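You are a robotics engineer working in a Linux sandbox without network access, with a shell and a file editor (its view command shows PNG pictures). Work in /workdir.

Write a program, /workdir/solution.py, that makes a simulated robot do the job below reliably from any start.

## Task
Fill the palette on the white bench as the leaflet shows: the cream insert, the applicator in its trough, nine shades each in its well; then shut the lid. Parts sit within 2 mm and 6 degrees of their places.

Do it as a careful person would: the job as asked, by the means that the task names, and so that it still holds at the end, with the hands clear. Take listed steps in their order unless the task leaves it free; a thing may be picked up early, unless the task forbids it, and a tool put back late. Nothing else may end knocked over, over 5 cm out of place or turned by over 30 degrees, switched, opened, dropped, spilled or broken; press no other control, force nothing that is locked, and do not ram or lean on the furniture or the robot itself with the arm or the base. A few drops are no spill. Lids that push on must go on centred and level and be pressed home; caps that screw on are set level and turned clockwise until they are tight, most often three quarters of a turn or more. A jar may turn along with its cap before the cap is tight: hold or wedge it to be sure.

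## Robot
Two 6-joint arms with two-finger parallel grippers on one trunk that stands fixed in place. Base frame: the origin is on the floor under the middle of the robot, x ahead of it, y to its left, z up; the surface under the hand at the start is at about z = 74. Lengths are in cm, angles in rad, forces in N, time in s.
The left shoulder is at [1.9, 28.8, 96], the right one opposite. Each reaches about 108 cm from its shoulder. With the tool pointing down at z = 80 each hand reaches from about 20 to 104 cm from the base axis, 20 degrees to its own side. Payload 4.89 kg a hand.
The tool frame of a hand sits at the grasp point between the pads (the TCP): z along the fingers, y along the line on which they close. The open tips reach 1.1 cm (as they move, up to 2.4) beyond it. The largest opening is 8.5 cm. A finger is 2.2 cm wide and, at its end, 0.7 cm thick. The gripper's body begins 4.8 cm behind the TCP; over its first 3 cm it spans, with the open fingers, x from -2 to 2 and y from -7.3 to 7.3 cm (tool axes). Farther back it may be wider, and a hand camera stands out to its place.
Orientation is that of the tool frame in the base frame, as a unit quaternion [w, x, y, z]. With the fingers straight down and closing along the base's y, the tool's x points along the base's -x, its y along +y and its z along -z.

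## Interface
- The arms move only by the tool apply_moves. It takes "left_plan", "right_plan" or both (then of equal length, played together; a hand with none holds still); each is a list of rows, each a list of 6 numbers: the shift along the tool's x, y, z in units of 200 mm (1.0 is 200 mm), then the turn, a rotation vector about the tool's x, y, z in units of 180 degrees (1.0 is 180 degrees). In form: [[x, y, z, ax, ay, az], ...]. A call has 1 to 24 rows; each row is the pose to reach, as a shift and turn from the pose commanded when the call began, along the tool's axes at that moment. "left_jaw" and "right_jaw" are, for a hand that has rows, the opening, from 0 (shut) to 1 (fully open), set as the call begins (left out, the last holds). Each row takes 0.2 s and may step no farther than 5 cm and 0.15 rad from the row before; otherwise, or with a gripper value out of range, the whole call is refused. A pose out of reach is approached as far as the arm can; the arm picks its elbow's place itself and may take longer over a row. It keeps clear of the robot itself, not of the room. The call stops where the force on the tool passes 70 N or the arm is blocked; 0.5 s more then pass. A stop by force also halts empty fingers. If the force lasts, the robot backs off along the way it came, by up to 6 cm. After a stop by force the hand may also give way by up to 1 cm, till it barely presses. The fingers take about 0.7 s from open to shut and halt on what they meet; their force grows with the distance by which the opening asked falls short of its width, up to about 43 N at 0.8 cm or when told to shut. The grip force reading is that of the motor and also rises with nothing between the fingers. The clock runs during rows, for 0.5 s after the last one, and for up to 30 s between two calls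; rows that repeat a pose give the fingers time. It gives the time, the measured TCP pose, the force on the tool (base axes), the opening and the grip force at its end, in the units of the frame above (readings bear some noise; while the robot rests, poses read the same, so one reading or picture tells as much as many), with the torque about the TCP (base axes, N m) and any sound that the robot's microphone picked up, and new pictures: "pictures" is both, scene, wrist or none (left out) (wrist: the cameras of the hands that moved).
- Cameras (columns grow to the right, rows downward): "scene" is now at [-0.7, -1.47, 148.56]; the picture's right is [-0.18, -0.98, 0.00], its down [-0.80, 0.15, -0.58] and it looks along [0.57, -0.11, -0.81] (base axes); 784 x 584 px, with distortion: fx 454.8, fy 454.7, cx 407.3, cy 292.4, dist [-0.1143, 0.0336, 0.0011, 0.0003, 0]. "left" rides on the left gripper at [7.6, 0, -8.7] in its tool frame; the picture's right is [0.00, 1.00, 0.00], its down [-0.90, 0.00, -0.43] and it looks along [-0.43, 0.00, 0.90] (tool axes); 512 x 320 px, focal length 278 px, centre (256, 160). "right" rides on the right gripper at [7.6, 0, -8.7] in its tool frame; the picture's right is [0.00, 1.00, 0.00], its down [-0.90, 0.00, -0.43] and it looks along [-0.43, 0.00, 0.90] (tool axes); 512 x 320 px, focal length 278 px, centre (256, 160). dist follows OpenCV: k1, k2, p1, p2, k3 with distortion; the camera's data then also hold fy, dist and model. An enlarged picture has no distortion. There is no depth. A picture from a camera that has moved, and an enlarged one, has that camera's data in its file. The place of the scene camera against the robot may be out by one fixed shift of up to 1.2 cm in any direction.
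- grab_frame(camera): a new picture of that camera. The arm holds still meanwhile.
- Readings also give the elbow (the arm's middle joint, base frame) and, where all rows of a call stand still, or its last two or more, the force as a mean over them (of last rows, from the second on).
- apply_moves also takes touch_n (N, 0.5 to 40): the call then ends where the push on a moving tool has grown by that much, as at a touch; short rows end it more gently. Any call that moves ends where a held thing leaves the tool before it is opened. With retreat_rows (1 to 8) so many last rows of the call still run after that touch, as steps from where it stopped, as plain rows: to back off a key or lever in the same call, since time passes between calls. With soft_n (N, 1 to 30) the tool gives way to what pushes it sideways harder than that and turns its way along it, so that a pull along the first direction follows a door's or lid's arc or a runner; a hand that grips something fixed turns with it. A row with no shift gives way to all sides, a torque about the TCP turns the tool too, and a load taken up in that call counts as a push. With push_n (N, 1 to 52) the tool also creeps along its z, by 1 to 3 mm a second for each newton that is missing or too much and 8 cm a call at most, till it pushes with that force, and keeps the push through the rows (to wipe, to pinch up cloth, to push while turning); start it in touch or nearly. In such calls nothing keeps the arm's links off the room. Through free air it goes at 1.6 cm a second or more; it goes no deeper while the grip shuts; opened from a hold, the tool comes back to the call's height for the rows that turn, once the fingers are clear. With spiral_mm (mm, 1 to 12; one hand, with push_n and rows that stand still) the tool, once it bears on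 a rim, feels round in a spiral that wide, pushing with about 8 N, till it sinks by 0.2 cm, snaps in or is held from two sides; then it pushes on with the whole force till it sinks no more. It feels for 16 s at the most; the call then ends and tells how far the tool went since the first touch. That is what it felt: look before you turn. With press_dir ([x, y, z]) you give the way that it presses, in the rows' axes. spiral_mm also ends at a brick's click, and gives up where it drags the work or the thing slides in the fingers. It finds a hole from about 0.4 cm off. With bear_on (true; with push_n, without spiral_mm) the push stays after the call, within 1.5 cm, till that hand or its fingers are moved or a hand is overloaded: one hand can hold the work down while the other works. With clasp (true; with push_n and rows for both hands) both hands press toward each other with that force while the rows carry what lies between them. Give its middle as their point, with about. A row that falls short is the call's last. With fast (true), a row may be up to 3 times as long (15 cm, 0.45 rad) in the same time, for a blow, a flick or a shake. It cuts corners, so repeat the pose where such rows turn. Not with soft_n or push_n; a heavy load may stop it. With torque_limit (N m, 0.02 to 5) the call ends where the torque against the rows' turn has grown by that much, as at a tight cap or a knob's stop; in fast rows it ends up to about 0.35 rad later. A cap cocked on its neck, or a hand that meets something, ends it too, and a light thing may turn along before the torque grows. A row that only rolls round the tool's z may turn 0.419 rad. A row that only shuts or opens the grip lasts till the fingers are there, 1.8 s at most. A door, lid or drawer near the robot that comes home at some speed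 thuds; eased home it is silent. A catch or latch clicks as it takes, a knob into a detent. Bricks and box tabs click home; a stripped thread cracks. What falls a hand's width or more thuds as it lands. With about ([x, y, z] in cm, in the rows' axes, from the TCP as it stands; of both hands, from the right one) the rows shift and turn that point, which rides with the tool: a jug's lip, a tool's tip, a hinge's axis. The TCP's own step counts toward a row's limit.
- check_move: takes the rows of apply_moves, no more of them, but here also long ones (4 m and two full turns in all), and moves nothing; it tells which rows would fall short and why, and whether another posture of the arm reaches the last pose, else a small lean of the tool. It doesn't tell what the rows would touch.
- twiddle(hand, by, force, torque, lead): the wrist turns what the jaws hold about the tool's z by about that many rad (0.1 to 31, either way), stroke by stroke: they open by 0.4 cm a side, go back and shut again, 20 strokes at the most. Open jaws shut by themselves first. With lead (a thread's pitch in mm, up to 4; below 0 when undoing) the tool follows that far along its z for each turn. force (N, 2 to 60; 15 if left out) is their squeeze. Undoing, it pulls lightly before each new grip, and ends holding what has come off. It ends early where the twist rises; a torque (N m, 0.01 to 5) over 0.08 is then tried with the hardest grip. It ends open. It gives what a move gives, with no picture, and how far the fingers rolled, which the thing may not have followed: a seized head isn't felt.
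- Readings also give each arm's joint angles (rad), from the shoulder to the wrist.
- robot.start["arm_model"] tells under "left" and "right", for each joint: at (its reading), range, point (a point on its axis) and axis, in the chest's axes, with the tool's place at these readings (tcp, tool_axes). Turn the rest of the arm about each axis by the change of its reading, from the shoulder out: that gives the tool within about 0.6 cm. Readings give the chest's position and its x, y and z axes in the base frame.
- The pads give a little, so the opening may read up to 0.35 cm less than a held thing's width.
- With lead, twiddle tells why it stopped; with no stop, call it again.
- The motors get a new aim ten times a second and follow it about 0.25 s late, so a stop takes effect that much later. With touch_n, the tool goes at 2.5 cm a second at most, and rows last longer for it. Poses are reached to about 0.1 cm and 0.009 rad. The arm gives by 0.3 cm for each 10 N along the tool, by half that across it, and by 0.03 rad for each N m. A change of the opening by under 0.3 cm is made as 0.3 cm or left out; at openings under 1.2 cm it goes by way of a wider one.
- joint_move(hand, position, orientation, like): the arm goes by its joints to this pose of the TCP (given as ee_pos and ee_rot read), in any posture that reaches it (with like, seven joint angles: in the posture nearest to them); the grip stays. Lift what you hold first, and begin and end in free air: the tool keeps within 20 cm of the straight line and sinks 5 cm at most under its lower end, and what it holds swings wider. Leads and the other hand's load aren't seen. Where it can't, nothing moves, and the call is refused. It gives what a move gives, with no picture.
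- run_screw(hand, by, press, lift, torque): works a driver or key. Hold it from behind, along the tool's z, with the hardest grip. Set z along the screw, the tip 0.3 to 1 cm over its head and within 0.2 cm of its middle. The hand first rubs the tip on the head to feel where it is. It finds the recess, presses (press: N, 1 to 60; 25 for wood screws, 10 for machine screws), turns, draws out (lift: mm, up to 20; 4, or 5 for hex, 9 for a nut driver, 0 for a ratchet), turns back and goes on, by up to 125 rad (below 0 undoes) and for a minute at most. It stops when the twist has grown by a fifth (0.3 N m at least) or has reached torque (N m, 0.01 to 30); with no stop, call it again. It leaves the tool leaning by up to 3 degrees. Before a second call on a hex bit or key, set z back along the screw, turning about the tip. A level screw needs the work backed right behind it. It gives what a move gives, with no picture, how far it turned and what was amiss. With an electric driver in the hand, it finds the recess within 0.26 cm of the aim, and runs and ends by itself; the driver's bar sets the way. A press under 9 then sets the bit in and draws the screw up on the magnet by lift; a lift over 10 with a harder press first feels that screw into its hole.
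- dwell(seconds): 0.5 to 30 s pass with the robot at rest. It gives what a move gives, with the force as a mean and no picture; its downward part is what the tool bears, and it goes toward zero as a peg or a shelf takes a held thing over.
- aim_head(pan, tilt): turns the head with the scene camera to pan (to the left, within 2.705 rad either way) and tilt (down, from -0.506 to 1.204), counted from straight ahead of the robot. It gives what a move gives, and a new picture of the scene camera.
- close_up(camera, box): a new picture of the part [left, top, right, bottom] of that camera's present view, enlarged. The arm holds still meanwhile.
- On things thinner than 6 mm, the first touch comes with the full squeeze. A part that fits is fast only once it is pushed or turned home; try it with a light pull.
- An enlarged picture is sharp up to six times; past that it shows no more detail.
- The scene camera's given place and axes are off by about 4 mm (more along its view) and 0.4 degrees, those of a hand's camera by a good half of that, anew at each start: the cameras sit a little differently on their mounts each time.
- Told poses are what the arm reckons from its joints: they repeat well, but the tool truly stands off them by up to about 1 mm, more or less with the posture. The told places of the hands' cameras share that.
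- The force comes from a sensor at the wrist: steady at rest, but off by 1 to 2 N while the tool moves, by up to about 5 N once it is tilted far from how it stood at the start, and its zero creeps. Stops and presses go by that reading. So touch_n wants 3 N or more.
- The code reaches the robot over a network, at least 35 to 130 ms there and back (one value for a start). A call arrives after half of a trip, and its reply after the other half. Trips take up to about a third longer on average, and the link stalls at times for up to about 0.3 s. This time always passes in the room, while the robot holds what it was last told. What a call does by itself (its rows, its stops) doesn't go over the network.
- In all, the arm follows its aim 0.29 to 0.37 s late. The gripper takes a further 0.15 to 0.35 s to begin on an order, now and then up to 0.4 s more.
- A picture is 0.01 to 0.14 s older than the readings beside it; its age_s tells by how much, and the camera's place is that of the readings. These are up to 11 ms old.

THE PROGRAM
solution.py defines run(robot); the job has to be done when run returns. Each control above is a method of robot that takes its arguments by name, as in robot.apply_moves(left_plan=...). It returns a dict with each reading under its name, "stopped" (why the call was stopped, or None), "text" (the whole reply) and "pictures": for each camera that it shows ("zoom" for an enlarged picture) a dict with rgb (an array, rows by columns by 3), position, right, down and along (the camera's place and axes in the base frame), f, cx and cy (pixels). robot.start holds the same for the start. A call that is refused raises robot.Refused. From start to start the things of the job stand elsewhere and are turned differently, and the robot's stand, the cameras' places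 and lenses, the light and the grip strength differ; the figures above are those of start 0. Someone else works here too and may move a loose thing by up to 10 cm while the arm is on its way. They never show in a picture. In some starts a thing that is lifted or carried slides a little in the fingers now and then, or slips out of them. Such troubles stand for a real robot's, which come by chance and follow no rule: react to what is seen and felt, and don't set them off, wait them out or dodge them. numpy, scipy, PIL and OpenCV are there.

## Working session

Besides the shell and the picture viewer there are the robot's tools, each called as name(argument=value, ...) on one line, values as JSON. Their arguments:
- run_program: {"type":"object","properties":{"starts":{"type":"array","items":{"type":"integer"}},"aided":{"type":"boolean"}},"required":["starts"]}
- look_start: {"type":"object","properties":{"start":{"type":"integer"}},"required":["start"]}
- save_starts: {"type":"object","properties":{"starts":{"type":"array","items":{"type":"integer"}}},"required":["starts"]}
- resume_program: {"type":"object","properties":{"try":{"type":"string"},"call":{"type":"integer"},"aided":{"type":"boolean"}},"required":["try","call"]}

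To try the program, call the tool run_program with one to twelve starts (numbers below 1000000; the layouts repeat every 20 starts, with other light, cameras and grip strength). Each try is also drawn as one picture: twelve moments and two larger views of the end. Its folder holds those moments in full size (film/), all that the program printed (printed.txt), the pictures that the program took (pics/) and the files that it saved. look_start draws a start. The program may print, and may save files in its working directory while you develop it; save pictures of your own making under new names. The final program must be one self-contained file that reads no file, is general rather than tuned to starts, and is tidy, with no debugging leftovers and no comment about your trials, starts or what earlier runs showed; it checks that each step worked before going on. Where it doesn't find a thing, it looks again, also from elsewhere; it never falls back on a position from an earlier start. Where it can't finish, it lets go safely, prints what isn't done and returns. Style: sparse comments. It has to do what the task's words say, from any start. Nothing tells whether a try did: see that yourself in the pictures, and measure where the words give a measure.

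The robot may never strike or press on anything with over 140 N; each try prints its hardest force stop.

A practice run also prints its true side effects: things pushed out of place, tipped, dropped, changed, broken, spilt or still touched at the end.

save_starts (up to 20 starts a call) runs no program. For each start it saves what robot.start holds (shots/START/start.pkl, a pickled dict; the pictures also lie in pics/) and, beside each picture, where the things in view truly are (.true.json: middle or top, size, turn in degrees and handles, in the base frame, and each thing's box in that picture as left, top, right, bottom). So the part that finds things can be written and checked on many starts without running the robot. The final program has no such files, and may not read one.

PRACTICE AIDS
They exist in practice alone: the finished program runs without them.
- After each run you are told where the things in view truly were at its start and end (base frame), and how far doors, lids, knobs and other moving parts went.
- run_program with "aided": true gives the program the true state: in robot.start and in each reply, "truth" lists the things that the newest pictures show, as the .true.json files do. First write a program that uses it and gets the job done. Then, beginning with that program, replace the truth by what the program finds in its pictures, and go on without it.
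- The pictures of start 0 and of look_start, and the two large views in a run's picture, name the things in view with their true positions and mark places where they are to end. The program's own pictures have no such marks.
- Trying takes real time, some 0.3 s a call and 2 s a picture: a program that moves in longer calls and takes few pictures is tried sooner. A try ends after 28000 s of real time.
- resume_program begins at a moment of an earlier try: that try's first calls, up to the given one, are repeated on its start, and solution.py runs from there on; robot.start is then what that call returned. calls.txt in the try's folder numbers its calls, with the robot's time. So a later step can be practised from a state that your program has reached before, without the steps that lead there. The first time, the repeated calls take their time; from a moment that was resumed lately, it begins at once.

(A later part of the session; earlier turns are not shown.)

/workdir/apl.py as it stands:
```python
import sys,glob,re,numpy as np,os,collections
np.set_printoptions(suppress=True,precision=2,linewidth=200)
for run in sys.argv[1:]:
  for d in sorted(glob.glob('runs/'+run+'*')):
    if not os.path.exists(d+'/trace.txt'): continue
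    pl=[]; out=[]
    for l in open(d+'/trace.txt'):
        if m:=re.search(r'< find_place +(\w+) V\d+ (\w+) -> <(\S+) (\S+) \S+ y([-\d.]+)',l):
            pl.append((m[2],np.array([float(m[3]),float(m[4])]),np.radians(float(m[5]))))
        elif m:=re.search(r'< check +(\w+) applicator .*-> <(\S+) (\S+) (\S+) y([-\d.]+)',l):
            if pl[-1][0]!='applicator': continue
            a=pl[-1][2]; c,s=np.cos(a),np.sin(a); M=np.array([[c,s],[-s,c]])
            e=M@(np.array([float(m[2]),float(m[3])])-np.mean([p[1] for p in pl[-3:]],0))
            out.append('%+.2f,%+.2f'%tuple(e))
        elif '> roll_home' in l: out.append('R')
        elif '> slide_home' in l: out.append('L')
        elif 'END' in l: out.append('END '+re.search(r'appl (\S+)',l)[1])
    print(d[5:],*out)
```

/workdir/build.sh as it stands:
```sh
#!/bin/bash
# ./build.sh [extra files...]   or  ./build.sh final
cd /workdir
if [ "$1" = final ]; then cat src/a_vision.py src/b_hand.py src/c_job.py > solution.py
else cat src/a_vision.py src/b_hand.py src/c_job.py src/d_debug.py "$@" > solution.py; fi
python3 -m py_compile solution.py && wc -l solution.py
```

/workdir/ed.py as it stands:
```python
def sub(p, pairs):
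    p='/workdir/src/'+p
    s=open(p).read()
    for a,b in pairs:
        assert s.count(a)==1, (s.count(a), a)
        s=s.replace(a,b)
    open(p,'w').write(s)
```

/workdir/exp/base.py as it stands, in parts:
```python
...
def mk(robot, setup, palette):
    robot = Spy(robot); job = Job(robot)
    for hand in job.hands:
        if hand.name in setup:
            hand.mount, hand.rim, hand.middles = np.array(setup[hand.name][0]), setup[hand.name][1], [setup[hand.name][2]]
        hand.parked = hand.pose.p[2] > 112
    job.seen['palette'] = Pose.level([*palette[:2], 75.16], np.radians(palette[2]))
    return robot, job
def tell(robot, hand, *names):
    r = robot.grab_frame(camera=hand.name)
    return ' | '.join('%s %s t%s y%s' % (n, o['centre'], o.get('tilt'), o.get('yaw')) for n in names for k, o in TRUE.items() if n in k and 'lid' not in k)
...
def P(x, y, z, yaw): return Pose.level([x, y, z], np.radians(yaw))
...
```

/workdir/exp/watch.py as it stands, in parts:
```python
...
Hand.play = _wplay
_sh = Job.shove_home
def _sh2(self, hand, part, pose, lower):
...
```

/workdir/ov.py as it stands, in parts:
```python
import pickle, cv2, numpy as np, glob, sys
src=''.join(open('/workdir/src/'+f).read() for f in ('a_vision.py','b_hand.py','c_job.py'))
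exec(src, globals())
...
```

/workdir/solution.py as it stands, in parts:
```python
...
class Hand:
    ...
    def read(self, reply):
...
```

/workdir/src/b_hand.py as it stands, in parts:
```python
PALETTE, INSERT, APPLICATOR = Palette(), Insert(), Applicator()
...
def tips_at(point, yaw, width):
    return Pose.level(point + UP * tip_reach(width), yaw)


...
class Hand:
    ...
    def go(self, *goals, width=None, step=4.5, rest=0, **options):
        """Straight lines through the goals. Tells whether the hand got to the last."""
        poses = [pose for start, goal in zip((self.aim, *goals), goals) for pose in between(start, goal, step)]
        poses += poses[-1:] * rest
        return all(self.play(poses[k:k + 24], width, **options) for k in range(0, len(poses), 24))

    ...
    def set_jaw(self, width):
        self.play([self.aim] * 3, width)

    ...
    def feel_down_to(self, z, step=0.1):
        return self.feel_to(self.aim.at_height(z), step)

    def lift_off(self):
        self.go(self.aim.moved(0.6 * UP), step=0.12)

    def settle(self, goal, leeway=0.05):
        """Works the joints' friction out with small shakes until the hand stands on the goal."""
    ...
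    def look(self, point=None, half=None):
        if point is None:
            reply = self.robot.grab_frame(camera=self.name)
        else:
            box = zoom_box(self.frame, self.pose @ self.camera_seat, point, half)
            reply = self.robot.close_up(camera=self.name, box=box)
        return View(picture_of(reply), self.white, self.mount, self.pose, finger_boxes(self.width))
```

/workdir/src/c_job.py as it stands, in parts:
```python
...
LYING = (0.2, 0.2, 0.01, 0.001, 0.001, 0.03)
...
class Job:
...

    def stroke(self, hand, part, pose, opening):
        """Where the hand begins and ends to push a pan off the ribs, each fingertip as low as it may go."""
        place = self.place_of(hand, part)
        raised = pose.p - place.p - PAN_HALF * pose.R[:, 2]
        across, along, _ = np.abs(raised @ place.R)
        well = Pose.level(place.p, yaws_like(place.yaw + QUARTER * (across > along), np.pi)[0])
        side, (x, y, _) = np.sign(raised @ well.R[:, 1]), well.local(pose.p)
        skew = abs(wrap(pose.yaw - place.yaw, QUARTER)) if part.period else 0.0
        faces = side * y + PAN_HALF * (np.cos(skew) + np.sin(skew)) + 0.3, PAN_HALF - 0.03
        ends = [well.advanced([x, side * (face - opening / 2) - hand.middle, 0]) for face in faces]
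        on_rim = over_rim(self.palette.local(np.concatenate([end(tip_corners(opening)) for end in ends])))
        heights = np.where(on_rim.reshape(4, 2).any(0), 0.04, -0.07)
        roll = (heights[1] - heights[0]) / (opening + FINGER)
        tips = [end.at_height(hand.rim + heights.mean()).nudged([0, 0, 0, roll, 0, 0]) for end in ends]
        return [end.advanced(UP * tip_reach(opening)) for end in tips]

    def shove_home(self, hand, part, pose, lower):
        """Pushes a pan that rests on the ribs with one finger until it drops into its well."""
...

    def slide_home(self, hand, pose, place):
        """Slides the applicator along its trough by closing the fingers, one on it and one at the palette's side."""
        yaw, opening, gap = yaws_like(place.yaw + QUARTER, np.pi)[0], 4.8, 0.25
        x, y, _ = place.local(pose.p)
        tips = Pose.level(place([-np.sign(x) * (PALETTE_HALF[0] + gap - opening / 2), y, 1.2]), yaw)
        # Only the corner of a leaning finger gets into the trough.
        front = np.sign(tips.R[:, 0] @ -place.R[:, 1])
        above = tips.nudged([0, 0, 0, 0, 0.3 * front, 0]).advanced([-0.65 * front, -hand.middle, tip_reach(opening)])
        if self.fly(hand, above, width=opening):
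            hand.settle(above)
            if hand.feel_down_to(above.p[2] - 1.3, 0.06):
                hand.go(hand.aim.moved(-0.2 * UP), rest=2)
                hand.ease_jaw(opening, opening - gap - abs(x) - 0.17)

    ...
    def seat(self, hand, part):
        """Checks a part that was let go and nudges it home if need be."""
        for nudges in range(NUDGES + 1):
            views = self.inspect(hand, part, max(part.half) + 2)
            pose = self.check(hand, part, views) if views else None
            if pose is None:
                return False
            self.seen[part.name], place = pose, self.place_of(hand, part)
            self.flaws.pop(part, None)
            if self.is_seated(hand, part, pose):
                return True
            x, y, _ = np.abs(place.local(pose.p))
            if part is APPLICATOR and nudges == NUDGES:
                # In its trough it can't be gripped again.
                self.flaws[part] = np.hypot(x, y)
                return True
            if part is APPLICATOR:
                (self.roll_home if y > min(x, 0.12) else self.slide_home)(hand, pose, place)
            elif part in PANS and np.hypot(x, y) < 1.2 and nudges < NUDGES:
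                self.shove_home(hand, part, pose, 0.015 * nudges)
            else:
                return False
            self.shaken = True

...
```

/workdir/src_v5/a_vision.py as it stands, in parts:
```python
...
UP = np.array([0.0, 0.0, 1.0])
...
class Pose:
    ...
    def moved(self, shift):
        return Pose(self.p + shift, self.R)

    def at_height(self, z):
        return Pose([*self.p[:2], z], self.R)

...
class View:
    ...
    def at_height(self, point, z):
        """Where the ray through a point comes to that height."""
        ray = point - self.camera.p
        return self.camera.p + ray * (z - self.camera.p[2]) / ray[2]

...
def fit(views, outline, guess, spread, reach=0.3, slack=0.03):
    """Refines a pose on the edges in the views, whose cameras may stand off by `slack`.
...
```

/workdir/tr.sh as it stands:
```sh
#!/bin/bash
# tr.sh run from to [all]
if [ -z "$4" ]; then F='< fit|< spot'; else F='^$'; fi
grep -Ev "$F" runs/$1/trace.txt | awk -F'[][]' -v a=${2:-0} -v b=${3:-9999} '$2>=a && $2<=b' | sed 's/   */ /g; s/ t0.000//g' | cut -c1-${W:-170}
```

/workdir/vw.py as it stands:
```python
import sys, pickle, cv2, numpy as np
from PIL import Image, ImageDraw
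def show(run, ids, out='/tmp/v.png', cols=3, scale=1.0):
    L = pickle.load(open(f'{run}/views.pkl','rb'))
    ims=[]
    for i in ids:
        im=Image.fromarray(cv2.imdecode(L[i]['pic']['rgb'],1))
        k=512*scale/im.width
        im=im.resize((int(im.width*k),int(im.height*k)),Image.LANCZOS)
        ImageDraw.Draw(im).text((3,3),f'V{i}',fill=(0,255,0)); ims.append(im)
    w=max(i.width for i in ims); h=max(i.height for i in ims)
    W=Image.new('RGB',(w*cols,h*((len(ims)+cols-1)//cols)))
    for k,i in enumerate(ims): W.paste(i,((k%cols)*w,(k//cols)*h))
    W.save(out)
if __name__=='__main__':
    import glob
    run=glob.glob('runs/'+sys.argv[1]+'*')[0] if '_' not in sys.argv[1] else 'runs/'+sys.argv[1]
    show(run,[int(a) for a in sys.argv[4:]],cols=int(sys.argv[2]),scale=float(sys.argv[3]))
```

run_program(starts=[104,106,117,118,116], aided=true)

```text
start 104: the program ran to its end; ended at 1807 s after 1014 calls; force stops 0; side effects: none; picture: runs/044_start104/film.png
truly, at the start (base frame, cm): papaya palette middle [47.7, -8.8, 74.6], turned -90.0 degrees; nine well insert middle [62.4, -33.0, 75.4], turned -81.0 degrees; square ivory matte pan middle [43.3, 24.1, 75.5], turned -79.0 degrees; round peach metallic pan middle [53.1, -34.5, 75.5], turned -81.0 degrees; square lemon shimmer pan middle [46.1, -28.8, 75.5], turned -81.0 degrees; square pink metallic pan middle [51.8, 11.9, 75.5], turned -79.0 degrees; round coral red matte pan middle [44.6, 17.5, 75.5], turned -79.0 degrees; square marigold satin pan middle [48.3, -42.2, 75.5], turned -81.0 degrees; square lilac matte pan middle [49.2, 25.3, 75.5], turned -79.0 degrees; round berry glitter pan middle [52.0, -27.8, 75.5], turned -81.0 degrees; round cocoa satin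 pan middle [45.9, 10.8, 75.5], turned -79.0 degrees; sponge applicator middle [60.0, 20.5, 75.6], turned -169.0 degrees; papaya palette lid middle [60.6, -8.9, 79.7], turned to 140.0 degrees (shut 0.0, open 140.0); left eyeshadow tray middle [54.0, 19.3, 74.8], turned -79.0 degrees; square fern shimmer pan middle [50.5, 18.6, 75.5], turned -79.0 degrees; square lagoon matte pan middle [54.2, -41.2, 75.5], turned -81.0 degrees
truly, at the end (base frame, cm): papaya palette middle [48.9, -9.6, 74.6], turned -87.0 degrees; nine well insert middle [49.9, -9.6, 74.9], turned 3.0 degrees; square ivory matte pan middle [53.2, -6.0, 74.9], turned -87.0 degrees; round peach metallic pan middle [53.3, -9.4, 74.9], turned -70.0 degrees; square lemon shimmer pan middle [53.5, -12.8, 74.9], turned -87.0 degrees; square pink metallic pan middle [49.7, -6.1, 74.9], turned -87.0 degrees; round coral red matte pan middle [49.9, -9.6, 74.9], turned -70.0 degrees; square marigold satin pan middle [50.1, -12.9, 74.9], turned -86.0 degrees; square lilac matte pan middle [46.3, -6.4, 74.9], turned -87.0 degrees; round berry glitter pan middle [46.5, -9.8, 74.9], turned -78.0 degrees; round cocoa satin pan middle [46.8, -13.1, 74.9], turned -71.0 degrees; sponge applicator middle [43.2, -10.0, 74.7], turned -178.0 degrees; square lagoon matte pan middle [54.2, -41.2, 75.5], turned -81.0 degrees; round cobalt metallic pan middle [47.2, -35.5, 75.5], turned -81.0 degrees; right eyeshadow tray middle [56.7, -33.9, 74.6], turned -81.0 degrees
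truly, parts that move: papaya palette lid turns from 0 (shut) to 140 (open) degrees: 140 at the start, -0 to 140 on the way, -0 at the end

start 106: the program ran to its end; ended at 1218 s after 690 calls; force stops 0; side effects: none; picture: runs/044_start106/film.png
truly, at the start (base frame, cm): papaya palette middle [50.5, -3.1, 74.6], turned -86.0 degrees; nine well insert middle [54.8, -32.5, 75.4], turned -85.0 degrees; square ivory matte pan middle [39.5, 29.2, 75.5], turned -89.0 degrees; round peach metallic pan middle [45.4, -33.3, 75.5], turned -85.0 degrees; square lemon shimmer pan middle [38.8, -27.1, 75.5], turned -85.0 degrees; square pink metallic pan middle [45.7, 15.7, 75.5], turned -89.0 degrees; round coral red matte pan middle [39.6, 22.4, 75.5], turned -89.0 degrees; square marigold satin pan middle [40.0, -40.6, 75.5], turned -85.0 degrees; square lilac matte pan middle [45.5, 29.3, 75.5], turned -89.0 degrees; round berry glitter pan middle [44.8, -26.6, 75.5], turned -85.0 degrees; round cocoa satin pan middle [39.7, 15.6, 75.5], turned -89.0 degrees; sponge applicator middle [55.3, 22.6, 75.6], turned -179.0 degrees; papaya palette lid middle [63.4, -2.2, 79.7], turned to 140.0 degrees (shut 0.0, open 140.0); square fern shimmer pan middle [45.6, 22.5, 75.5], turned -89.0 degrees; left eyeshadow tray middle [49.2, 22.5, 74.8], turned -89.0 degrees; square lagoon matte pan middle [46.0, -40.1, 75.5], turned -85.0 degrees
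truly, at the end (base frame, cm): papaya palette middle [51.5, -2.4, 74.6], turned -87.0 degrees; nine well insert middle [52.5, -2.3, 74.9], turned 3.0 degrees; square ivory matte pan middle [55.7, 1.3, 74.9], turned -87.0 degrees; round peach metallic pan middle [55.8, -2.1, 74.9], turned -87.0 degrees; square lemon shimmer pan middle [56.0, -5.5, 74.9], turned -87.0 degrees; square pink metallic pan middle [52.3, 1.2, 74.9], turned -87.0 degrees; round coral red matte pan middle [52.5, -1.9, 75.1], turned 97.0 degrees; square marigold satin pan middle [40.0, -40.6, 75.5], turned -85.0 degrees; square lilac matte pan middle [45.6, 29.3, 75.5], turned -89.0 degrees; round berry glitter pan middle [44.8, -26.6, 75.5], turned -85.0 degrees; round cocoa satin pan middle [39.9, 15.6, 75.5], turned -89.0 degrees; sponge applicator middle [45.7, -3.0, 74.7], turned -179.0 degrees; square lagoon matte pan middle [46.0, -40.1, 75.5], turned -85.0 degrees; right eyeshadow tray middle [49.0, -33.0, 74.6], turned -85.0 degrees; round cobalt metallic pan middle [39.4, -33.9, 75.5], turned -85.0 degrees
truly, parts that move: papaya palette lid turns from 0 (shut) to 140 (open) degrees: 140 at the start, 140 to 140 on the way, 140 at the end
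Stopped: the coral is nowhere to be seen. Not done: coral, marigold, lilac, berry, cocoa, lid.

start 117: the program ran to its end; ended at 1787 s after 946 calls; force stops 0; side effects: none; picture: runs/044_start117/film.png
truly, at the start (base frame, cm): papaya palette middle [63.6, 1.0, 74.6], turned -173.0 degrees; nine well insert middle [73.3, -28.7, 75.4], turned -88.0 degrees; square ivory matte pan middle [56.3, 36.7, 75.5], turned -102.0 degrees; round peach metallic pan middle [63.9, -29.0, 75.5], turned -88.0 degrees; square lemon shimmer pan middle [57.7, -22.3, 75.5], turned -88.0 degrees; square pink metallic pan middle [59.5, 22.2, 75.5], turned -102.0 degrees; round coral red matte pan middle [55.0, 30.0, 75.5], turned -102.0 degrees; square marigold satin pan middle [58.1, -35.9, 75.5], turned -88.0 degrees; square lilac matte pan middle [62.2, 35.5, 75.5], turned -102.0 degrees; round berry glitter pan middle [63.7, -22.2, 75.5], turned -88.0 degrees; round cocoa satin pan middle [53.6, 23.4, 75.5], turned -102.0 degrees; sponge applicator middle [70.3, 26.9, 75.6], turned 168.0 degrees; round cobalt metallic pan middle [57.9, -29.1, 75.5], turned -88.0 degrees; square lagoon matte pan middle [64.1, -35.7, 75.5], turned -88.0 degrees; square fern shimmer pan middle [60.9, 28.8, 75.5], turned -102.0 degrees; right eyeshadow tray middle [67.5, -28.8, 74.6], turned -88.0 degrees
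truly, at the end (base frame, cm): papaya palette middle [63.8, 1.7, 74.6], turned -172.0 degrees; nine well insert middle [63.9, 0.7, 74.9], turned 8.0 degrees; square ivory matte pan middle [67.7, -2.1, 74.9], turned 8.0 degrees; round peach metallic pan middle [64.3, -2.7, 74.9], turned -82.0 degrees; square lemon shimmer pan middle [61.1, -3.2, 74.9], turned -172.0 degrees; square pink metallic pan middle [67.3, 1.2, 74.9], turned -83.0 degrees; round coral red matte pan middle [63.8, 0.8, 74.9], turned -98.0 degrees; square marigold satin pan middle [60.6, 0.3, 74.9], turned -82.0 degrees; square lilac matte pan middle [66.8, 4.6, 74.9], turned -82.0 degrees; round berry glitter pan middle [63.4, 4.1, 74.9], turned -135.0 degrees; round cocoa satin pan middle [60.2, 3.7, 74.9], turned -96.0 degrees; sponge applicator middle [63.0, 7.4, 74.7], turned -84.0 degrees; square lagoon matte pan middle [64.1, -35.7, 75.5], turned -88.0 degrees; round cobalt metallic pan middle [57.9, -29.1, 75.5], turned -88.0 degrees; square fern shimmer pan middle [61.0, 28.8, 75.5], turned -102.0 degrees; left eyeshadow tray middle [64.5, 28.1, 74.8], turned -102.0 degrees
truly, parts that move: papaya palette lid turns from 0 (shut) to 140 (open) degrees: 140 at the start, -0 to 140 on the way, -0 at the end

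start 118: the program ran to its end; ended at 1372 s after 776 calls; force stops 0; side effects: none; picture: runs/044_start118/film.png
truly, at the start (base frame, cm): papaya palette middle [63.8, -13.1, 74.6], turned -46.0 degrees; nine well insert middle [65.7, -42.2, 75.4], turned -83.0 degrees; square ivory matte pan middle [50.3, 20.6, 75.5], turned -77.0 degrees; round peach metallic pan middle [56.4, -43.3, 75.5], turned -83.0 degrees; square lemon shimmer pan middle [49.6, -37.2, 75.5], turned -83.0 degrees; square pink metallic pan middle [59.1, 8.7, 75.5], turned -77.0 degrees; round coral red matte pan middle [51.8, 14.0, 75.5], turned -77.0 degrees; square marigold satin pan middle [51.2, -50.7, 75.5], turned -83.0 degrees; square lilac matte pan middle [56.1, 22.0, 75.5], turned -77.0 degrees; round berry glitter pan middle [55.6, -36.5, 75.5], turned -83.0 degrees; round cocoa satin pan middle [53.3, 7.4, 75.5], turned -77.0 degrees; sponge applicator middle [67.1, 17.5, 75.6], turned -167.0 degrees; square lagoon matte pan middle [57.1, -50.1, 75.5], turned -83.0 degrees; round cobalt metallic pan middle [50.4, -44.0, 75.5], turned -83.0 degrees; right eyeshadow tray middle [59.9, -42.9, 74.6], turned -83.0 degrees; square fern shimmer pan middle [57.6, 15.3, 75.5], turned -77.0 degrees
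truly, at the end (base frame, cm): papaya palette middle [64.1, -12.8, 74.6], turned -47.0 degrees; nine well insert middle [64.9, -12.1, 74.9], turned 42.0 degrees; square ivory matte pan middle [65.1, -7.3, 74.9], turned -47.0 degrees; round peach metallic pan middle [67.4, -9.9, 74.9], turned -57.0 degrees; square lemon shimmer pan middle [69.7, -12.3, 74.9], turned -48.0 degrees; square pink metallic pan middle [62.5, -9.6, 74.9], turned -48.0 degrees; round coral red matte pan middle [65.0, -12.1, 74.9], turned -29.0 degrees; square marigold satin pan middle [67.3, -14.7, 74.9], turned -48.0 degrees; square lilac matte pan middle [60.1, -11.9, 74.9], turned -47.0 degrees; round berry glitter pan middle [62.3, -14.5, 74.9], turned -50.0 degrees; round cocoa satin pan middle [64.7, -17.0, 74.9], turned -30.0 degrees; sponge applicator middle [59.8, -16.7, 74.7], turned -137.0 degrees; round cobalt metallic pan middle [50.4, -44.0, 75.5], turned -83.0 degrees; square lagoon matte pan middle [57.1, -50.1, 75.5], turned -83.0 degrees; right eyeshadow tray middle [59.9, -42.9, 74.6], turned -83.0 degrees
truly, parts that move: papaya palette lid turns from 0 (shut) to 140 (open) degrees: 140 at the start, -0 to 140 on the way, -0 at the end

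start 116: the program ran to its end; ended at 647 s after 289 calls; force stops 0; side effects: none; picture: runs/044_start116/film.png
truly, at the start (base frame, cm): papaya palette middle [52.6, 2.5, 74.6], turned -166.0 degrees; nine well insert middle [60.0, -27.8, 75.4], turned -83.0 degrees; square ivory matte pan middle [48.9, 40.9, 75.5], turned -100.0 degrees; round peach metallic pan middle [50.7, -28.9, 75.5], turned -83.0 degrees; square lemon shimmer pan middle [43.9, -22.9, 75.5], turned -83.0 degrees; square pink metallic pan middle [52.6, 26.5, 75.5], turned -100.0 degrees; round coral red matte pan middle [47.8, 34.2, 75.5], turned -100.0 degrees; square marigold satin pan middle [45.5, -36.4, 75.5], turned -83.0 degrees; square lilac matte pan middle [54.9, 39.9, 75.5], turned -100.0 degrees; round berry glitter pan middle [49.9, -22.2, 75.5], turned -83.0 degrees; round cocoa satin pan middle [46.7, 27.5, 75.5], turned -100.0 degrees; sponge applicator middle [63.3, 31.6, 75.6], turned 170.0 degrees; left eyeshadow tray middle [57.3, 32.6, 74.8], turned -100.0 degrees; square fern shimmer pan middle [53.7, 33.2, 75.5], turned -100.0 degrees; square lagoon matte pan middle [51.5, -35.7, 75.5], turned -83.0 degrees; right eyeshadow tray middle [54.2, -28.5, 74.6], turned -83.0 degrees
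truly, at the end (base frame, cm): papaya palette middle [52.6, 2.5, 74.6], turned -166.0 degrees; nine well insert middle [41.3, -2.7, 74.1], turned 13.0 degrees; square ivory matte pan middle [48.9, 40.9, 75.5], turned -100.0 degrees; round peach metallic pan middle [50.7, -28.9, 75.5], turned -83.0 degrees; square lemon shimmer pan middle [43.9, -22.9, 75.5], turned -83.0 degrees; square pink metallic pan middle [52.6, 26.5, 75.5], turned -100.0 degrees; round coral red matte pan middle [47.8, 34.2, 75.5], turned -100.0 degrees; square marigold satin pan middle [45.5, -36.4, 75.5], turned -83.0 degrees; square lilac matte pan middle [54.9, 39.9, 75.5], turned -100.0 degrees; round berry glitter pan middle [49.9, -22.2, 75.5], turned -83.0 degrees; round cocoa satin pan middle [46.7, 27.5, 75.5], turned -100.0 degrees; sponge applicator middle [63.3, 31.6, 75.6], turned 170.0 degrees; square lagoon matte pan middle [51.5, -35.7, 75.5], turned -83.0 degrees; square fern shimmer pan middle [53.7, 33.2, 75.5], turned -100.0 degrees; left eyeshadow tray middle [57.3, 32.6, 74.8], turned -100.0 degrees; round cobalt metallic pan middle [44.7, -29.6, 75.5], turned -83.0 degrees
truly, parts that move: papaya palette lid turns from 0 (shut) to 140 (open) degrees: 140 at the start, 140 to 140 on the way, 140 at the end
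Stopped: the insert can't be picked up. Not done: insert, applicator, ivory, peach, lemon, pink, coral, marigold, lilac, berry, cocoa, lid.
```

```bash
cd /workdir; python3 sm.py 044 | sed -E 's/(G!){4,}/G!+/g; s/ OVER:[-+?]*( |$)/ O\1/g' | grep -v END; grep -h "MOVED" runs/044*/trace.txt | sed -E 's/  +/ /g; s/ t0\.[0-9]+//g; s/ (seat|_seat2|fill|do|run|_j|_s|_sh2) / /g;s/ (seat|_seat2|fill|do|run|_j|_s|_sh2) / /g; s/<[^>]*>//g' | cut -c1-100; python3 apl.py 044 | sed -E 's/( [-+.0-9,]+)\1+/\1/g'
```

```text
044_start104 l inse:g+ appl:g+ ivor:g+ peac:g-P+ O lemo:g-P-P+ O pink:g-P+ OVER:++++-+--P-P+ OVER:+++++--P-P+ O cora:g-P+ O mari:g+ lila:g+ berr:g-P+ OVER:+--R-L+++-+-+++-++ O coco:g+ OVER:+--L-L++++-+++-+++ O LID:{heard: click@1000}+
044_start106 l inse:g+ appl:g+ ivor:g-P+ OVER:+--R-L-L++ O peac:g-P+ O lemo:g-P-P-P+ OVER:+--R+++-+ O pink:g+ cora:g-P?ASllWllllll
044_start116 l inse:g[LOST@40]G![LOST@70]G!G![LOST@100]G!+[LOST@162]G!+[LOST@222]G!+
044_start117 l inse:g+ appl:g+ ivor:g+ peac:g-P+ OVER:+--L+++ O lemo:g-P+ O pink:g-Pff-P+ OVER:+--L-L++++-+ O cora:g-P+ O mari:g-P+ O lila:g-P-P+ OVER:+--L-L-L+++-+++++ O berr:g+ coco:g-P+ O LID:{heard: click@932}+
044_start118 l inse:g+ appl:g+ ivor:g-P+ O peac:g-P+ O lemo:g+ pink:g-P+ O cora:g-P+ O mari:g-P+ O lila:g-P+ O berr:g-P-P+ O coco:g+ O LID:{heard: click@761}+
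[455] MOVED [ 0. -0.4 0. ] near  go settle shove_home   3.84 3.84
[619] MOVED [-0.2 0. 0. ] near  go shove_home   3.75 3.75
[785] MOVED [ 0.7 -0.2 0.5] near  go shove_home   3.81 3.81
[917] MOVED [ 0.1 -0.3 -0.2] near set_jaw put_in   2.61 2.67
[194] MOVED [ 0.2 -0.1 0.2] near  go shove_home   3.82 3.82
[408] MOVED [ 0.2 -0.2 -0.1] near  go settle shove_home   3.82 3.82
[412] MOVED [0.1 0.3 0. ] near  go shove_home   3.82 3.82
[432] MOVED [0.3 0.1 0. ] near  go feel_to feel_down_to   3.82 3.82
[572] MOVED [ 0.1 0.5 -0.1] near  go shove_home   3.74 3.74
[215] MOVED [-0.4 0. 0.2] near  go settle shove_home   3.75 3.75
[383] MOVED [0.7 0. 0. ] near  go settle shove_home   3.81 3.81
[421] MOVED [0.3 0. 0. ] near  go settle shove_home   3.81 3.81
[632] MOVED [-0.2 0.1 -0.1] near  go settle shove_home   3.75 3.75
[636] MOVED [-0.3 -0.1 -0.2] near  go settle shove_home   3.75 3.75
[637] MOVED [0.3 0.3 0. ] near  go shove_home   3.75 3.75
[711] MOVED [0.2 0.6 0.2] near  go shove_home   3.84 3.87
[234] MOVED [ 0.3 0.1 -0.1] near  go settle shove_home   3.75 3.75
[479] MOVED [ 0.2 -0.1 0. ] near  go settle shove_home   3.83 3.83
044_start104 +0.12,-0.01 -0.23,-0.28 R -0.23,+0.07 L -0.09,+0.09 +0.27,+0.02 L +0.17,+0.03 L +0.07,+0.05 END 0.11
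044_start106 +0.02,-0.06 -0.27,-0.14 R -0.28,+0.04 L -0.22,+0.04 L -0.07,+0.06 +0.02,-0.15 R +0.02,+0.03 END 0.30
044_start116 END 26.41
044_start117 +0.06,-0.08 -0.14,+0.00 L -0.08,+0.02 +0.40,-0.05 L -0.16,-0.11 L -0.07,-0.09 -0.24,+0.04 L -0.17,+0.06 L -0.13,+0.07 L -0.01,+0.08 END 0.01
044_start118 -0.03,+0.11 END 0.06
```

```bash
cd /workdir && for f in runs/044*/trace.txt; do echo $f; grep -E "SHOVE|is_seated|< check" $f | awk '/SHOVE/{s=$0; n=1; next} n&&/check.*None/{print s, "??"; n=0} n&&/is_seated/{print s, ($NF=="True"?"OK":"--"); n=0}' | sed -E 's/  +/ /g; s/SHOVE //; s/\[ /[/g; s/ \]/]/g' | cut -c1-110; done
```

```text
runs/044_start104/trace.txt
[235] peach [-0.16 -0.06] t0.12 lo 0.00 tips -0.04 roll 0.000 F 0.10 err [-0.06 -0.02 -0.03] OK
[309] lemon [0.09 0.18] t0.29 lo 0.00 tips -0.06 roll 0.000 F 6.10 err [-0.01 0.03 0.] --
[337] lemon [0.2 -0.32] t0.01 lo 0.01 tips 0.05 roll 0.024 F 3.10 err [0.05 -0.01 -0.06] OK
[419] pink [-0.22 -0.04] t0.13 lo 0.00 tips 0.08 roll 0.024 F 7.80 err [-0.01 0.03 -0.09] OK
[461] pink [-0.26 0.03] t0.13 lo 0.00 tips -0.03 roll 0.024 F 0.00 err [0.04 0. 0.02] --
[487] pink [-0.37 0.06] t0.14 lo 0.01 tips 0.12 roll 0.024 F 6.60 err [-0.07 0.01 -0.12] OK
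[521] pink [-0.28 0.07] t0.13 lo 0.00 tips 0.09 roll 0.024 F 5.20 err [-0.04 0.01 -0.1] --
[544] pink [-0.15 -0.07] t0.13 lo 0.01 tips -0.01 roll 0.024 F 0.70 err [-0.04 -0.04 -0.] OK
[620] coral [-0.02 0.18] t0.13 lo 0.00 tips -0.07 roll 0.000 F 0.90 err [-0.03 0.01 -0.] OK
[786] berry [-0.06 -0.18] t0.12 lo 0.00 tips -0.04 roll 0.024 F 0.40 err [0.06 -0. 0.03] OK
runs/044_start106/trace.txt
[195] ivory [0.21 -0.02] t0.12 lo 0.00 tips -0.02 roll 0.024 F -0.50 err [-0.03 0.05 0.01] OK
[324] peach [0.03 0.3] t0.13 lo 0.00 tips -0.10 roll 0.024 F 0.20 err [-0.06 -0.04 0.09] OK
[385] lemon [0.27 -0.31] t0.01 lo 0.00 tips 0.07 roll 0.024 F 2.60 err [-0.01 -0.03 -0.09] --
[413] lemon [0.32 -0.17] t0.01 lo 0.01 tips 0.00 roll 0.024 F -0.50 err [-0.01 -0.02 -0.02] --
[432] lemon [-0.01 0.2] t0.28 lo 0.03 tips 0.00 roll 0.000 F 0.20 err [-0.02 0.13 -0.07] OK
[573] coral [0.35 -0.05] t0.10 lo 0.00 tips -0.10 roll 0.000 F -0.40 err [0.03 -0.06 0.03] ??
runs/044_start116/trace.txt
runs/044_start117/trace.txt
[219] peach [-0.19 0.1] t0.14 lo 0.00 tips -0.10 roll 0.000 F -0.50 err [0.02 -0.04 0.02] OK
[314] lemon [0.32 0.28] t0.01 lo 0.00 tips -0.04 roll 0.024 F 1.30 err [0.11 0.01 0.03] OK
[391] pink [0.22 -0.06] t0.13 lo 0.00 tips -0.02 roll 0.024 F 0.30 err [-0.05 0.09 -0.] --
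[427] pink [0.16 0.02] t0.12 lo 0.01 tips -0.05 roll 0.000 F -0.20 err [-0.06 0.02 -0.02] OK
[562] coral [0.05 0.25] t0.12 lo 0.00 tips -0.14 roll 0.000 F 1.10 err [-0.03 0.02 0.07] OK
[638] marigold [-0.27 0.29] t0.01 lo 0.00 tips -0.07 roll 0.024 F -0.10 err [-0.73 -0.94 0.04] OK
[712] lilac [0.18 0.27] t0.01 lo 0.00 tips -0.01 roll 0.024 F 0.70 err [-0. -0.02 0.] --
[740] lilac [0.05 0.36] t0.13 lo 0.01 tips -0.01 roll 0.024 F 0.70 err [-0.08 0. 0.] OK
[905] cocoa [0.06 0.19] t0.12 lo 0.00 tips -0.03 roll 0.024 F 0.60 err [-0.06 -0.06 0.01] OK
runs/044_start118/trace.txt
[178] ivory [0.08 -0.18] t0.12 lo 0.00 tips 0.04 roll 0.024 F 3.00 err [-0.01 0.03 -0.05] OK
[236] peach [0.31 0.06] t0.12 lo 0.00 tips -0.05 roll 0.000 F 0.20 err [0.01 0. -0.02] OK
[332] pink [-0.07 -0.22] t0.12 lo 0.00 tips -0.08 roll 0.000 F 0.00 err [-0.01 0.02 0.01] OK
[403] coral [0.16 -0.29] t0.17 lo 0.00 tips -0.06 roll 0.000 F -0.40 err [0.02 -0.06 -0.01] OK
[481] marigold [-0.14 0.] t0.25 lo 0.00 tips -0.04 roll 0.024 F 0.40 err [-0.03 0.01 0.03] OK
[555] lilac [0.04 -0.3] t0.13 lo 0.00 tips 0.10 roll 0.024 F 5.20 err [-0.07 -0.04 -0.1] OK
[634] berry [0.11 -0.01] t0.25 lo 0.00 tips -0.00 roll 0.000 F 0.10 err [-0.08 0.07 -0.06] --
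[660] berry [0.21 -0.04] t0.12 lo 0.01 tips -0.05 roll 0.000 F -0.20 err [0.01 -0.06 -0.] OK
```

```bash
cd /workdir && cat > t.py <<'EOF'
from ed import sub
old=open('runs/043_start104/solution.py').read()
a=old.index("    def stand_to_shove"); b=old.index("    def slide_home")
s=open('src/c_job.py').read()
c=s.index("    def stroke"); d=s.index("    def slide_home")
open('src/c_job.py','w').write(s[:c]+old[a:b]+s[d:])
sub('c_job.py',[("self.shove_home(hand, part, pose, 0.015 * nudges)","self.shove_home(hand, part, pose, place, min(0.02 * nudges, 0.07))"),("np.where(on_rim, 0.0, -0.1)","np.where(on_rim, -0.03, -0.1)")])
w=open('exp/watch.py').read(); open('exp/watch.py','w').write(w[:w.index('_sh = Job')])
EOF
python3 t.py; W=200 ./tr.sh 044_start116 28 175 | grep -E "grip|jaw|feel_to|!!|TRUE|measure |locate|put_in|route" | sed -E 's/\(V[^)]*\) \(.*\) \(.*\) 0.30 0.03//' | cut -c1-190 | head -60
```

```text
[28] > locate right insert -1.47 False
[30] < locate -> (V13)
[33] < measure insert (V13 V14) (<60.05 -27.72 75.60 y6.6 t0.004>) -> (<60.03 -27.75 75.62 y6.6 t0.005> 1.00)
[35] < feel_to right <60.01 -27.79 77.16 y-83.4> -> False
[36] jaw 3.65 -> 4.05 18.40 lift 0.00 <60.05 -27.74 77.17 y-83.5 t0.006>
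[37] TRUE held insert [ 0.074 0.042 -1.52 ] tilt 0 est <0.06 0.01 -1.57 y-0.1 t0.009>
[37] < grip right insert <60.01 -27.79 75.59 y6.6 t0.001> <60.01 -27.79 77.16 y-83.4> 0.24 -> <0.06 0.01 -1.57 y-0.1 t0.009>
[38] < route right <52.83 1.46 78.79 y14.4> arr -> (<46.45 -25.90 78.82 y14.4> <40.40 -2.16 78.82 y14.4> <52.83 1.46 78.79 y14.4>)
[40] !! stopped in row 10 (right hand): the held thing left the tool; the commanded pose is now the measured one
[40] < put_in right insert <0.06 0.01 -1.57 y-0.1 t0.009> -> None
[42] jaw 4.80 -> 4.79 0.10 lift -0.50 <40.29 -2.21 79.39 y14.3 t0.004>
[42] > locate right insert 0.25 True
[49] < measure insert (V16 V17 V18) (<40.41 -2.41 74.47 y15.0> <40.43 -2.78 75.07 y15.0> <40.45 -3.15 75.67 y15.0> <40.58 -2.59 74.47 y15.0 t0.150> <40.59 -2.95 75.07 y15.0 t0.150> <40.61 -3
[49] < locate -> (V16 V17 V18)
[52] < measure insert (V16 V17 V18 V19) (<40.45 -2.28 74.34 y14.1 t0.004>) -> (<40.43 -2.30 74.35 y14.1 t0.005> 1.00)
[54] < feel_to right <40.44 -2.31 75.92 y14.1> -> True
[55] jaw 3.65 -> 3.81 19.10 lift 7.80 <40.44 -2.27 76.42 y14.1 t0.004>
[56] jaw 4.80 -> 4.83 0.00 lift -0.10 <40.42 -2.24 76.57 y14.1 t0.002>
[56] < grip right insert <40.43 -2.30 74.35 y14.1 t0.005> <40.44 -2.31 75.92 y14.1> 0.24 -> None
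[56] > locate right insert 0.25 True
[64] < measure insert (V20 V21 V22) (<40.44 -2.35 74.47 y15.0> <40.44 -2.59 75.07 y15.0> <40.43 -2.84 75.67 y15.0> <40.62 -2.35 74.47 y15.0 t0.150> <40.60 -2.59 75.07 y15.0 t0.150> <40.59 -2
[64] < locate -> (V20 V21 V22)
[67] < measure insert (V20 V21 V22 V23) (<40.46 -2.31 74.33 y14.0 t0.004>) -> (<40.45 -2.31 74.34 y14.0 t0.004> 1.00)
[69] < feel_to right <40.44 -2.32 75.91 y-76.0> -> True
[70] !! stopped in row 3 (right hand): the held thing left the tool; the commanded pose is now the measured one
[70] jaw 3.65 -> 3.71 0.10 lift -0.20 <40.43 -2.32 76.59 y-76.0 t0.002>
[71] jaw 4.80 -> 4.79 0.20 lift -0.30 <40.42 -2.31 76.61 y-76.0 t0.002>
[71] < grip right insert <40.45 -2.31 74.34 y14.0 t0.004> <40.44 -2.32 75.91 y-76.0> 0.24 -> None
[71] > locate right insert 0.24 True
[79] < measure insert (V24 V25 V26) (<40.30 -2.26 74.47 y15.0> <40.28 -2.02 75.07 y15.0> <40.26 -1.78 75.67 y15.0> <40.47 -2.26 74.47 y12.0 t0.150> <40.45 -2.02 75.07 y12.0 t0.150> <40.43 -1
[79] < locate -> (V24 V25 V26)
[82] < measure insert (V24 V25 V26 V27) (<40.36 -2.35 74.34 y13.7 t0.004>) -> (<40.36 -2.37 74.35 y13.7 t0.005> 1.00)
[84] < feel_to right <37.06 -3.18 75.92 y13.7> -> True
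[85] jaw 3.65 -> 3.84 18.50 lift 8.10 <37.12 -3.20 76.42 y13.7 t0.006>
[86] jaw 4.80 -> 4.83 0.10 lift -0.20 <37.08 -3.20 76.57 y13.7 t0.004>
[86] < grip right insert <40.36 -2.37 74.35 y13.7 t0.005> <37.06 -3.18 75.92 y13.7> 0.24 -> None
[86] > locate right insert 0.24 True
[94] < measure insert (V28 V29 V30) (<40.37 -2.59 74.47 y15.0> <40.36 -2.83 75.07 y15.0> <40.35 -3.07 75.67 y15.0> <40.54 -2.76 74.47 y15.0 t0.150> <40.53 -3.00 75.07 y15.0 t0.150> <40.51 -3
[94] < locate -> (V28 V29 V30)
[97] < measure insert (V28 V29 V30 V31) (<40.38 -2.50 74.35 y13.7 t0.004>) -> (<40.37 -2.51 74.34 y13.7 t0.004> 1.00)
[99] < feel_to right <43.68 -1.71 75.91 y13.7> -> True
[100] !! stopped in row 3 (right hand): the held thing left the tool; the commanded pose is now the measured one
[100] jaw 3.65 -> 3.67 0.00 lift 0.50 <43.76 -1.68 76.56 y13.4 t0.007>
[101] jaw 4.80 -> 4.76 0.00 lift -0.50 <43.71 -1.61 76.54 y13.4 t0.008>
[101] < grip right insert <40.37 -2.51 74.34 y13.7 t0.004> <43.68 -1.71 75.91 y13.7> 0.12 -> None
[101] > locate right insert 0.24 True
[109] < measure insert (V32 V33 V34) (<40.56 -2.90 74.47 y12.0> <40.54 -3.14 75.07 y12.0> <40.53 -3.38 75.67 y12.0> <40.56 -2.90 74.47 y15.0 t0.150> <40.54 -3.14 75.07 y15.0 t0.150> <40.53 -
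[109] < locate -> (V32 V33 V34)
[112] < measure insert (V32 V33 V34 V35) (<40.47 -2.81 74.32 y13.4 t0.003>) -> (<40.47 -2.83 74.33 y13.4 t0.004> 1.00)
[114] < feel_to right <40.47 -2.83 75.90 y13.4> -> True
[115] jaw 3.65 -> 3.84 18.60 lift 8.00 <40.46 -2.79 76.43 y13.2 t0.002>
[116] jaw 4.80 -> 4.79 0.10 lift 0.20 <40.47 -2.80 76.40 y13.2>
[116] < grip right insert <40.47 -2.83 74.33 y13.4 t0.004> <40.47 -2.83 75.90 y13.4> 0.12 -> None
[116] > locate right insert 0.23 True
[124] < measure insert (V36 V37 V38) (<40.48 -2.87 74.47 y12.0> <40.47 -3.12 75.07 y12.0> <40.46 -3.37 75.67 y12.0> <40.48 -2.87 74.47 y12.0 t0.150> <40.47 -3.12 75.07 y12.0 t0.150> <40.46 -
[124] < locate -> (V36 V37 V38)
[127] < measure insert (V36 V37 V38 V39) (<40.45 -2.78 74.33 y13.1 t0.004>) -> (<40.44 -2.77 74.33 y13.1 t0.003> 1.00)
[129] < feel_to right <41.20 -6.09 75.90 y-76.9> -> True
[130] jaw 3.65 -> 3.81 19.00 lift 7.60 <41.19 -6.06 76.43 y-76.8 t0.003>
[131] jaw 4.80 -> 4.83 0.00 lift -0.20 <41.18 -6.06 76.40 y-76.8 t0.003>
```

```bash
cd /workdir && python3 vw.py 044_start116 2 1.0 16 19 23 27; W=200 ./tr.sh 038_start110 36 95 | grep -E "grip|jaw|feel_to|!!|TRUE" | cut -c1-150
```

```text
[36] jaw 3.65 -> 4.05 18.60 lift 0.10 <63.02 -27.57 77.21 y-89.4 t0.008>
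[37] TRUE held insert [ 0.123 -0.01 -1.661] tilt 0 est <0.06 0.11 -1.62 y-0.2 t0.007>
[37] < grip right insert <62.97 -27.61 75.57 y0.6> <62.97 -27.61 77.14 y-89.4> 0.24 -> <0.06 0.11 -1.62 y-0.2 t0.007>
[39] !! stopped in row 4 (right hand): the held thing left the tool; the commanded pose is now the measured one
[41] jaw 4.80 -> 4.79 0.10 lift -0.30 <62.78 -23.10 79.39 y-67.2 t0.004>
[53] < feel_to right <62.97 -25.35 77.46 y10.6 t0.139> -> False
[54] jaw 3.65 -> 3.94 17.20 lift 4.00 <62.99 -25.40 77.61 y10.8 t0.134>
[55] TRUE held insert [-0.108 -0.015 -1.982] tilt 10 est <-0.04 0.08 -2.01 y-0.1 t0.027>
[55] < grip right insert <62.96 -25.50 75.59 y10.6 t0.139> <62.97 -25.35 77.46 y10.6 t0.139> 0.24 -> <-0.04 0.08 -2.01 y-0.1 t0.027>
[56] !! stopped in row 3 (right hand): the held thing left the tool; the commanded pose is now the measured one
[58] jaw 4.80 -> 4.83 0.00 lift -0.50 <62.96 -25.33 79.33 y10.8 t0.142>
[70] < feel_to right <62.93 -25.08 77.42 y11.1 t0.132> -> False
[71] jaw 3.65 -> 4.05 19.00 lift -0.10 <62.95 -25.08 77.34 y11.3 t0.135>
[72] TRUE held insert [-0.066 -0.065 -1.817] tilt 8 est <-0.07 0.05 -1.80 y-0.3 t0.003>
[72] < grip right insert <62.92 -25.25 75.55 y11.1 t0.132> <62.93 -25.08 77.42 y11.1 t0.132> 0.24 -> <-0.07 0.05 -1.80 y-0.3 t0.003>
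[74] !! stopped in row 4 (right hand): the held thing left the tool; the commanded pose is now the measured one
[76] jaw 4.80 -> 4.79 0.10 lift 0.00 <62.33 -15.39 80.05 y11.3 t0.068>
[88] < feel_to right <62.54 -20.70 77.05 y11.0 t0.088> -> False
[89] jaw 3.65 -> 4.05 18.20 lift 0.80 <62.52 -20.69 77.10 y10.8 t0.093>
[90] TRUE held insert [ 0.033 -0.04 -1.962] tilt 5 est <0.00 0.04 -1.91 y-0.2 t0.003>
[90] < grip right insert <62.57 -20.81 75.19 y11.0 t0.088> <62.54 -20.70 77.05 y11.0 t0.088> 0.24 -> <0.00 0.04 -1.91 y-0.2 t0.003>
```

View /tmp/v.png

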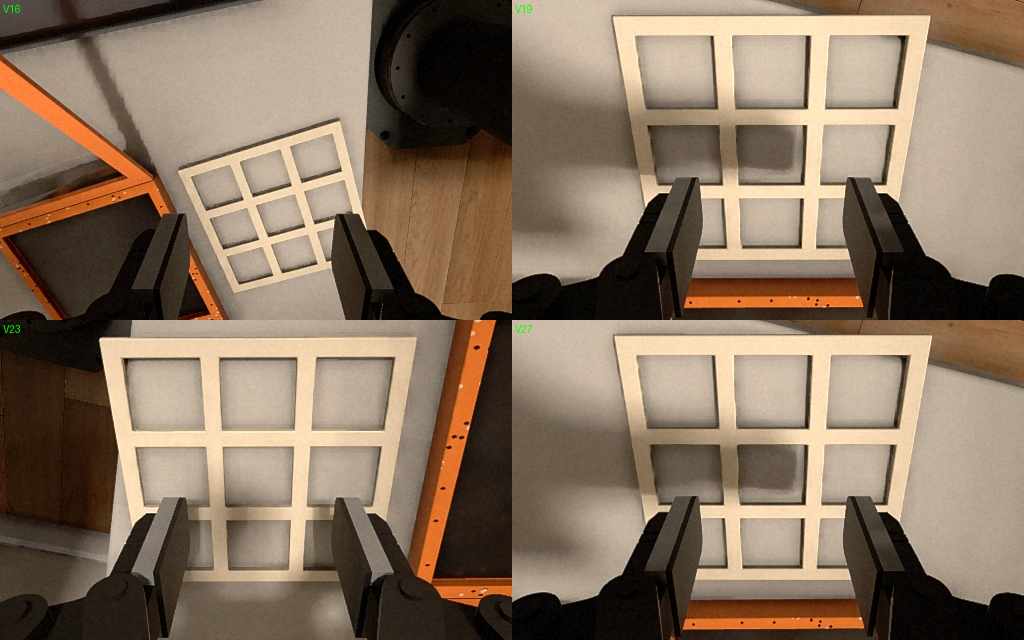

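```bash
cd /workdir && grep -E "calibrate" runs/044_start116/trace.txt | sed 's/.*-> //'; cat > exp/e10.py <<'EOF'
SET = dict(right=([-0.145, 0.212, 0.043, 0.002, 0, 0.003], 75.17, 0.0))
def experiment(robot):
    robot, job = mk(robot, SET, (52.6, 2.5, -166))
    hand = job.hands[1]; part = INSERT
    job.seen['insert'] = P(40.43, -2.3, 74.33, 14.1)
    def st(tag): print('  ', tag, 'w %.2f g %.0f F %.1f z %.2f aim %.2f tips %.2f' % (hand.width, hand.grip, hand.lift, hand.pose.p[2], hand.aim.p[2], hand.tips), hand.stopped and 'STOP' or '')
    for name, up, widths in [('as now', 0, [3.65]), ('stepwise', 0, [4.45, 4.1, 3.65]), ('pressed', -0.15, [3.65]), ('raised', 0.1, [3.65]), ('hard', 0, [3.0])]:
        print(name)
        pose = job.seen['insert']
        above = tips_at(pose.p + 1.5 * UP, pose.yaw, part.opening)
        hand.go(above.at_height(max(hand.aim.p[2], above.p[2])), above, width=part.opening, rest=1)
        near = hand.look(pose.p, 6.5)
        pose, share = fit([near], part.outline, pose, LYING, 0.6); job.seen['insert'] = pose
        above = tips_at(pose.p + 0.6 * UP, pose.yaw, part.opening)
        hand.go(above); hand.settle(above)
        hand.feel_down_to(above.p[2] - 1.4); st('touch')
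        if up: hand.go(hand.aim.moved(up * UP), rest=2); st('up')
        for w in widths: hand.set_jaw(w); st('jaw')
        hand.look(pose.p, 3)
        z = hand.aim.p[2]
        hand.go(hand.aim.moved(1.0 * UP), step=0.15, rest=2); st('lifted'); print('  ', tell(robot, hand, 'insert'))
        hand.feel_down_to(z); hand.set_jaw(part.opening); hand.lift_off()
EOF
./build.sh exp/base.py exp/e10.py
```

```text
([-0.216  0.188  0.041  0.001  0.002  0.003] <52.62 2.50 75.17 y-165.7 t0.000> 1.00)
1636 solution.py
```

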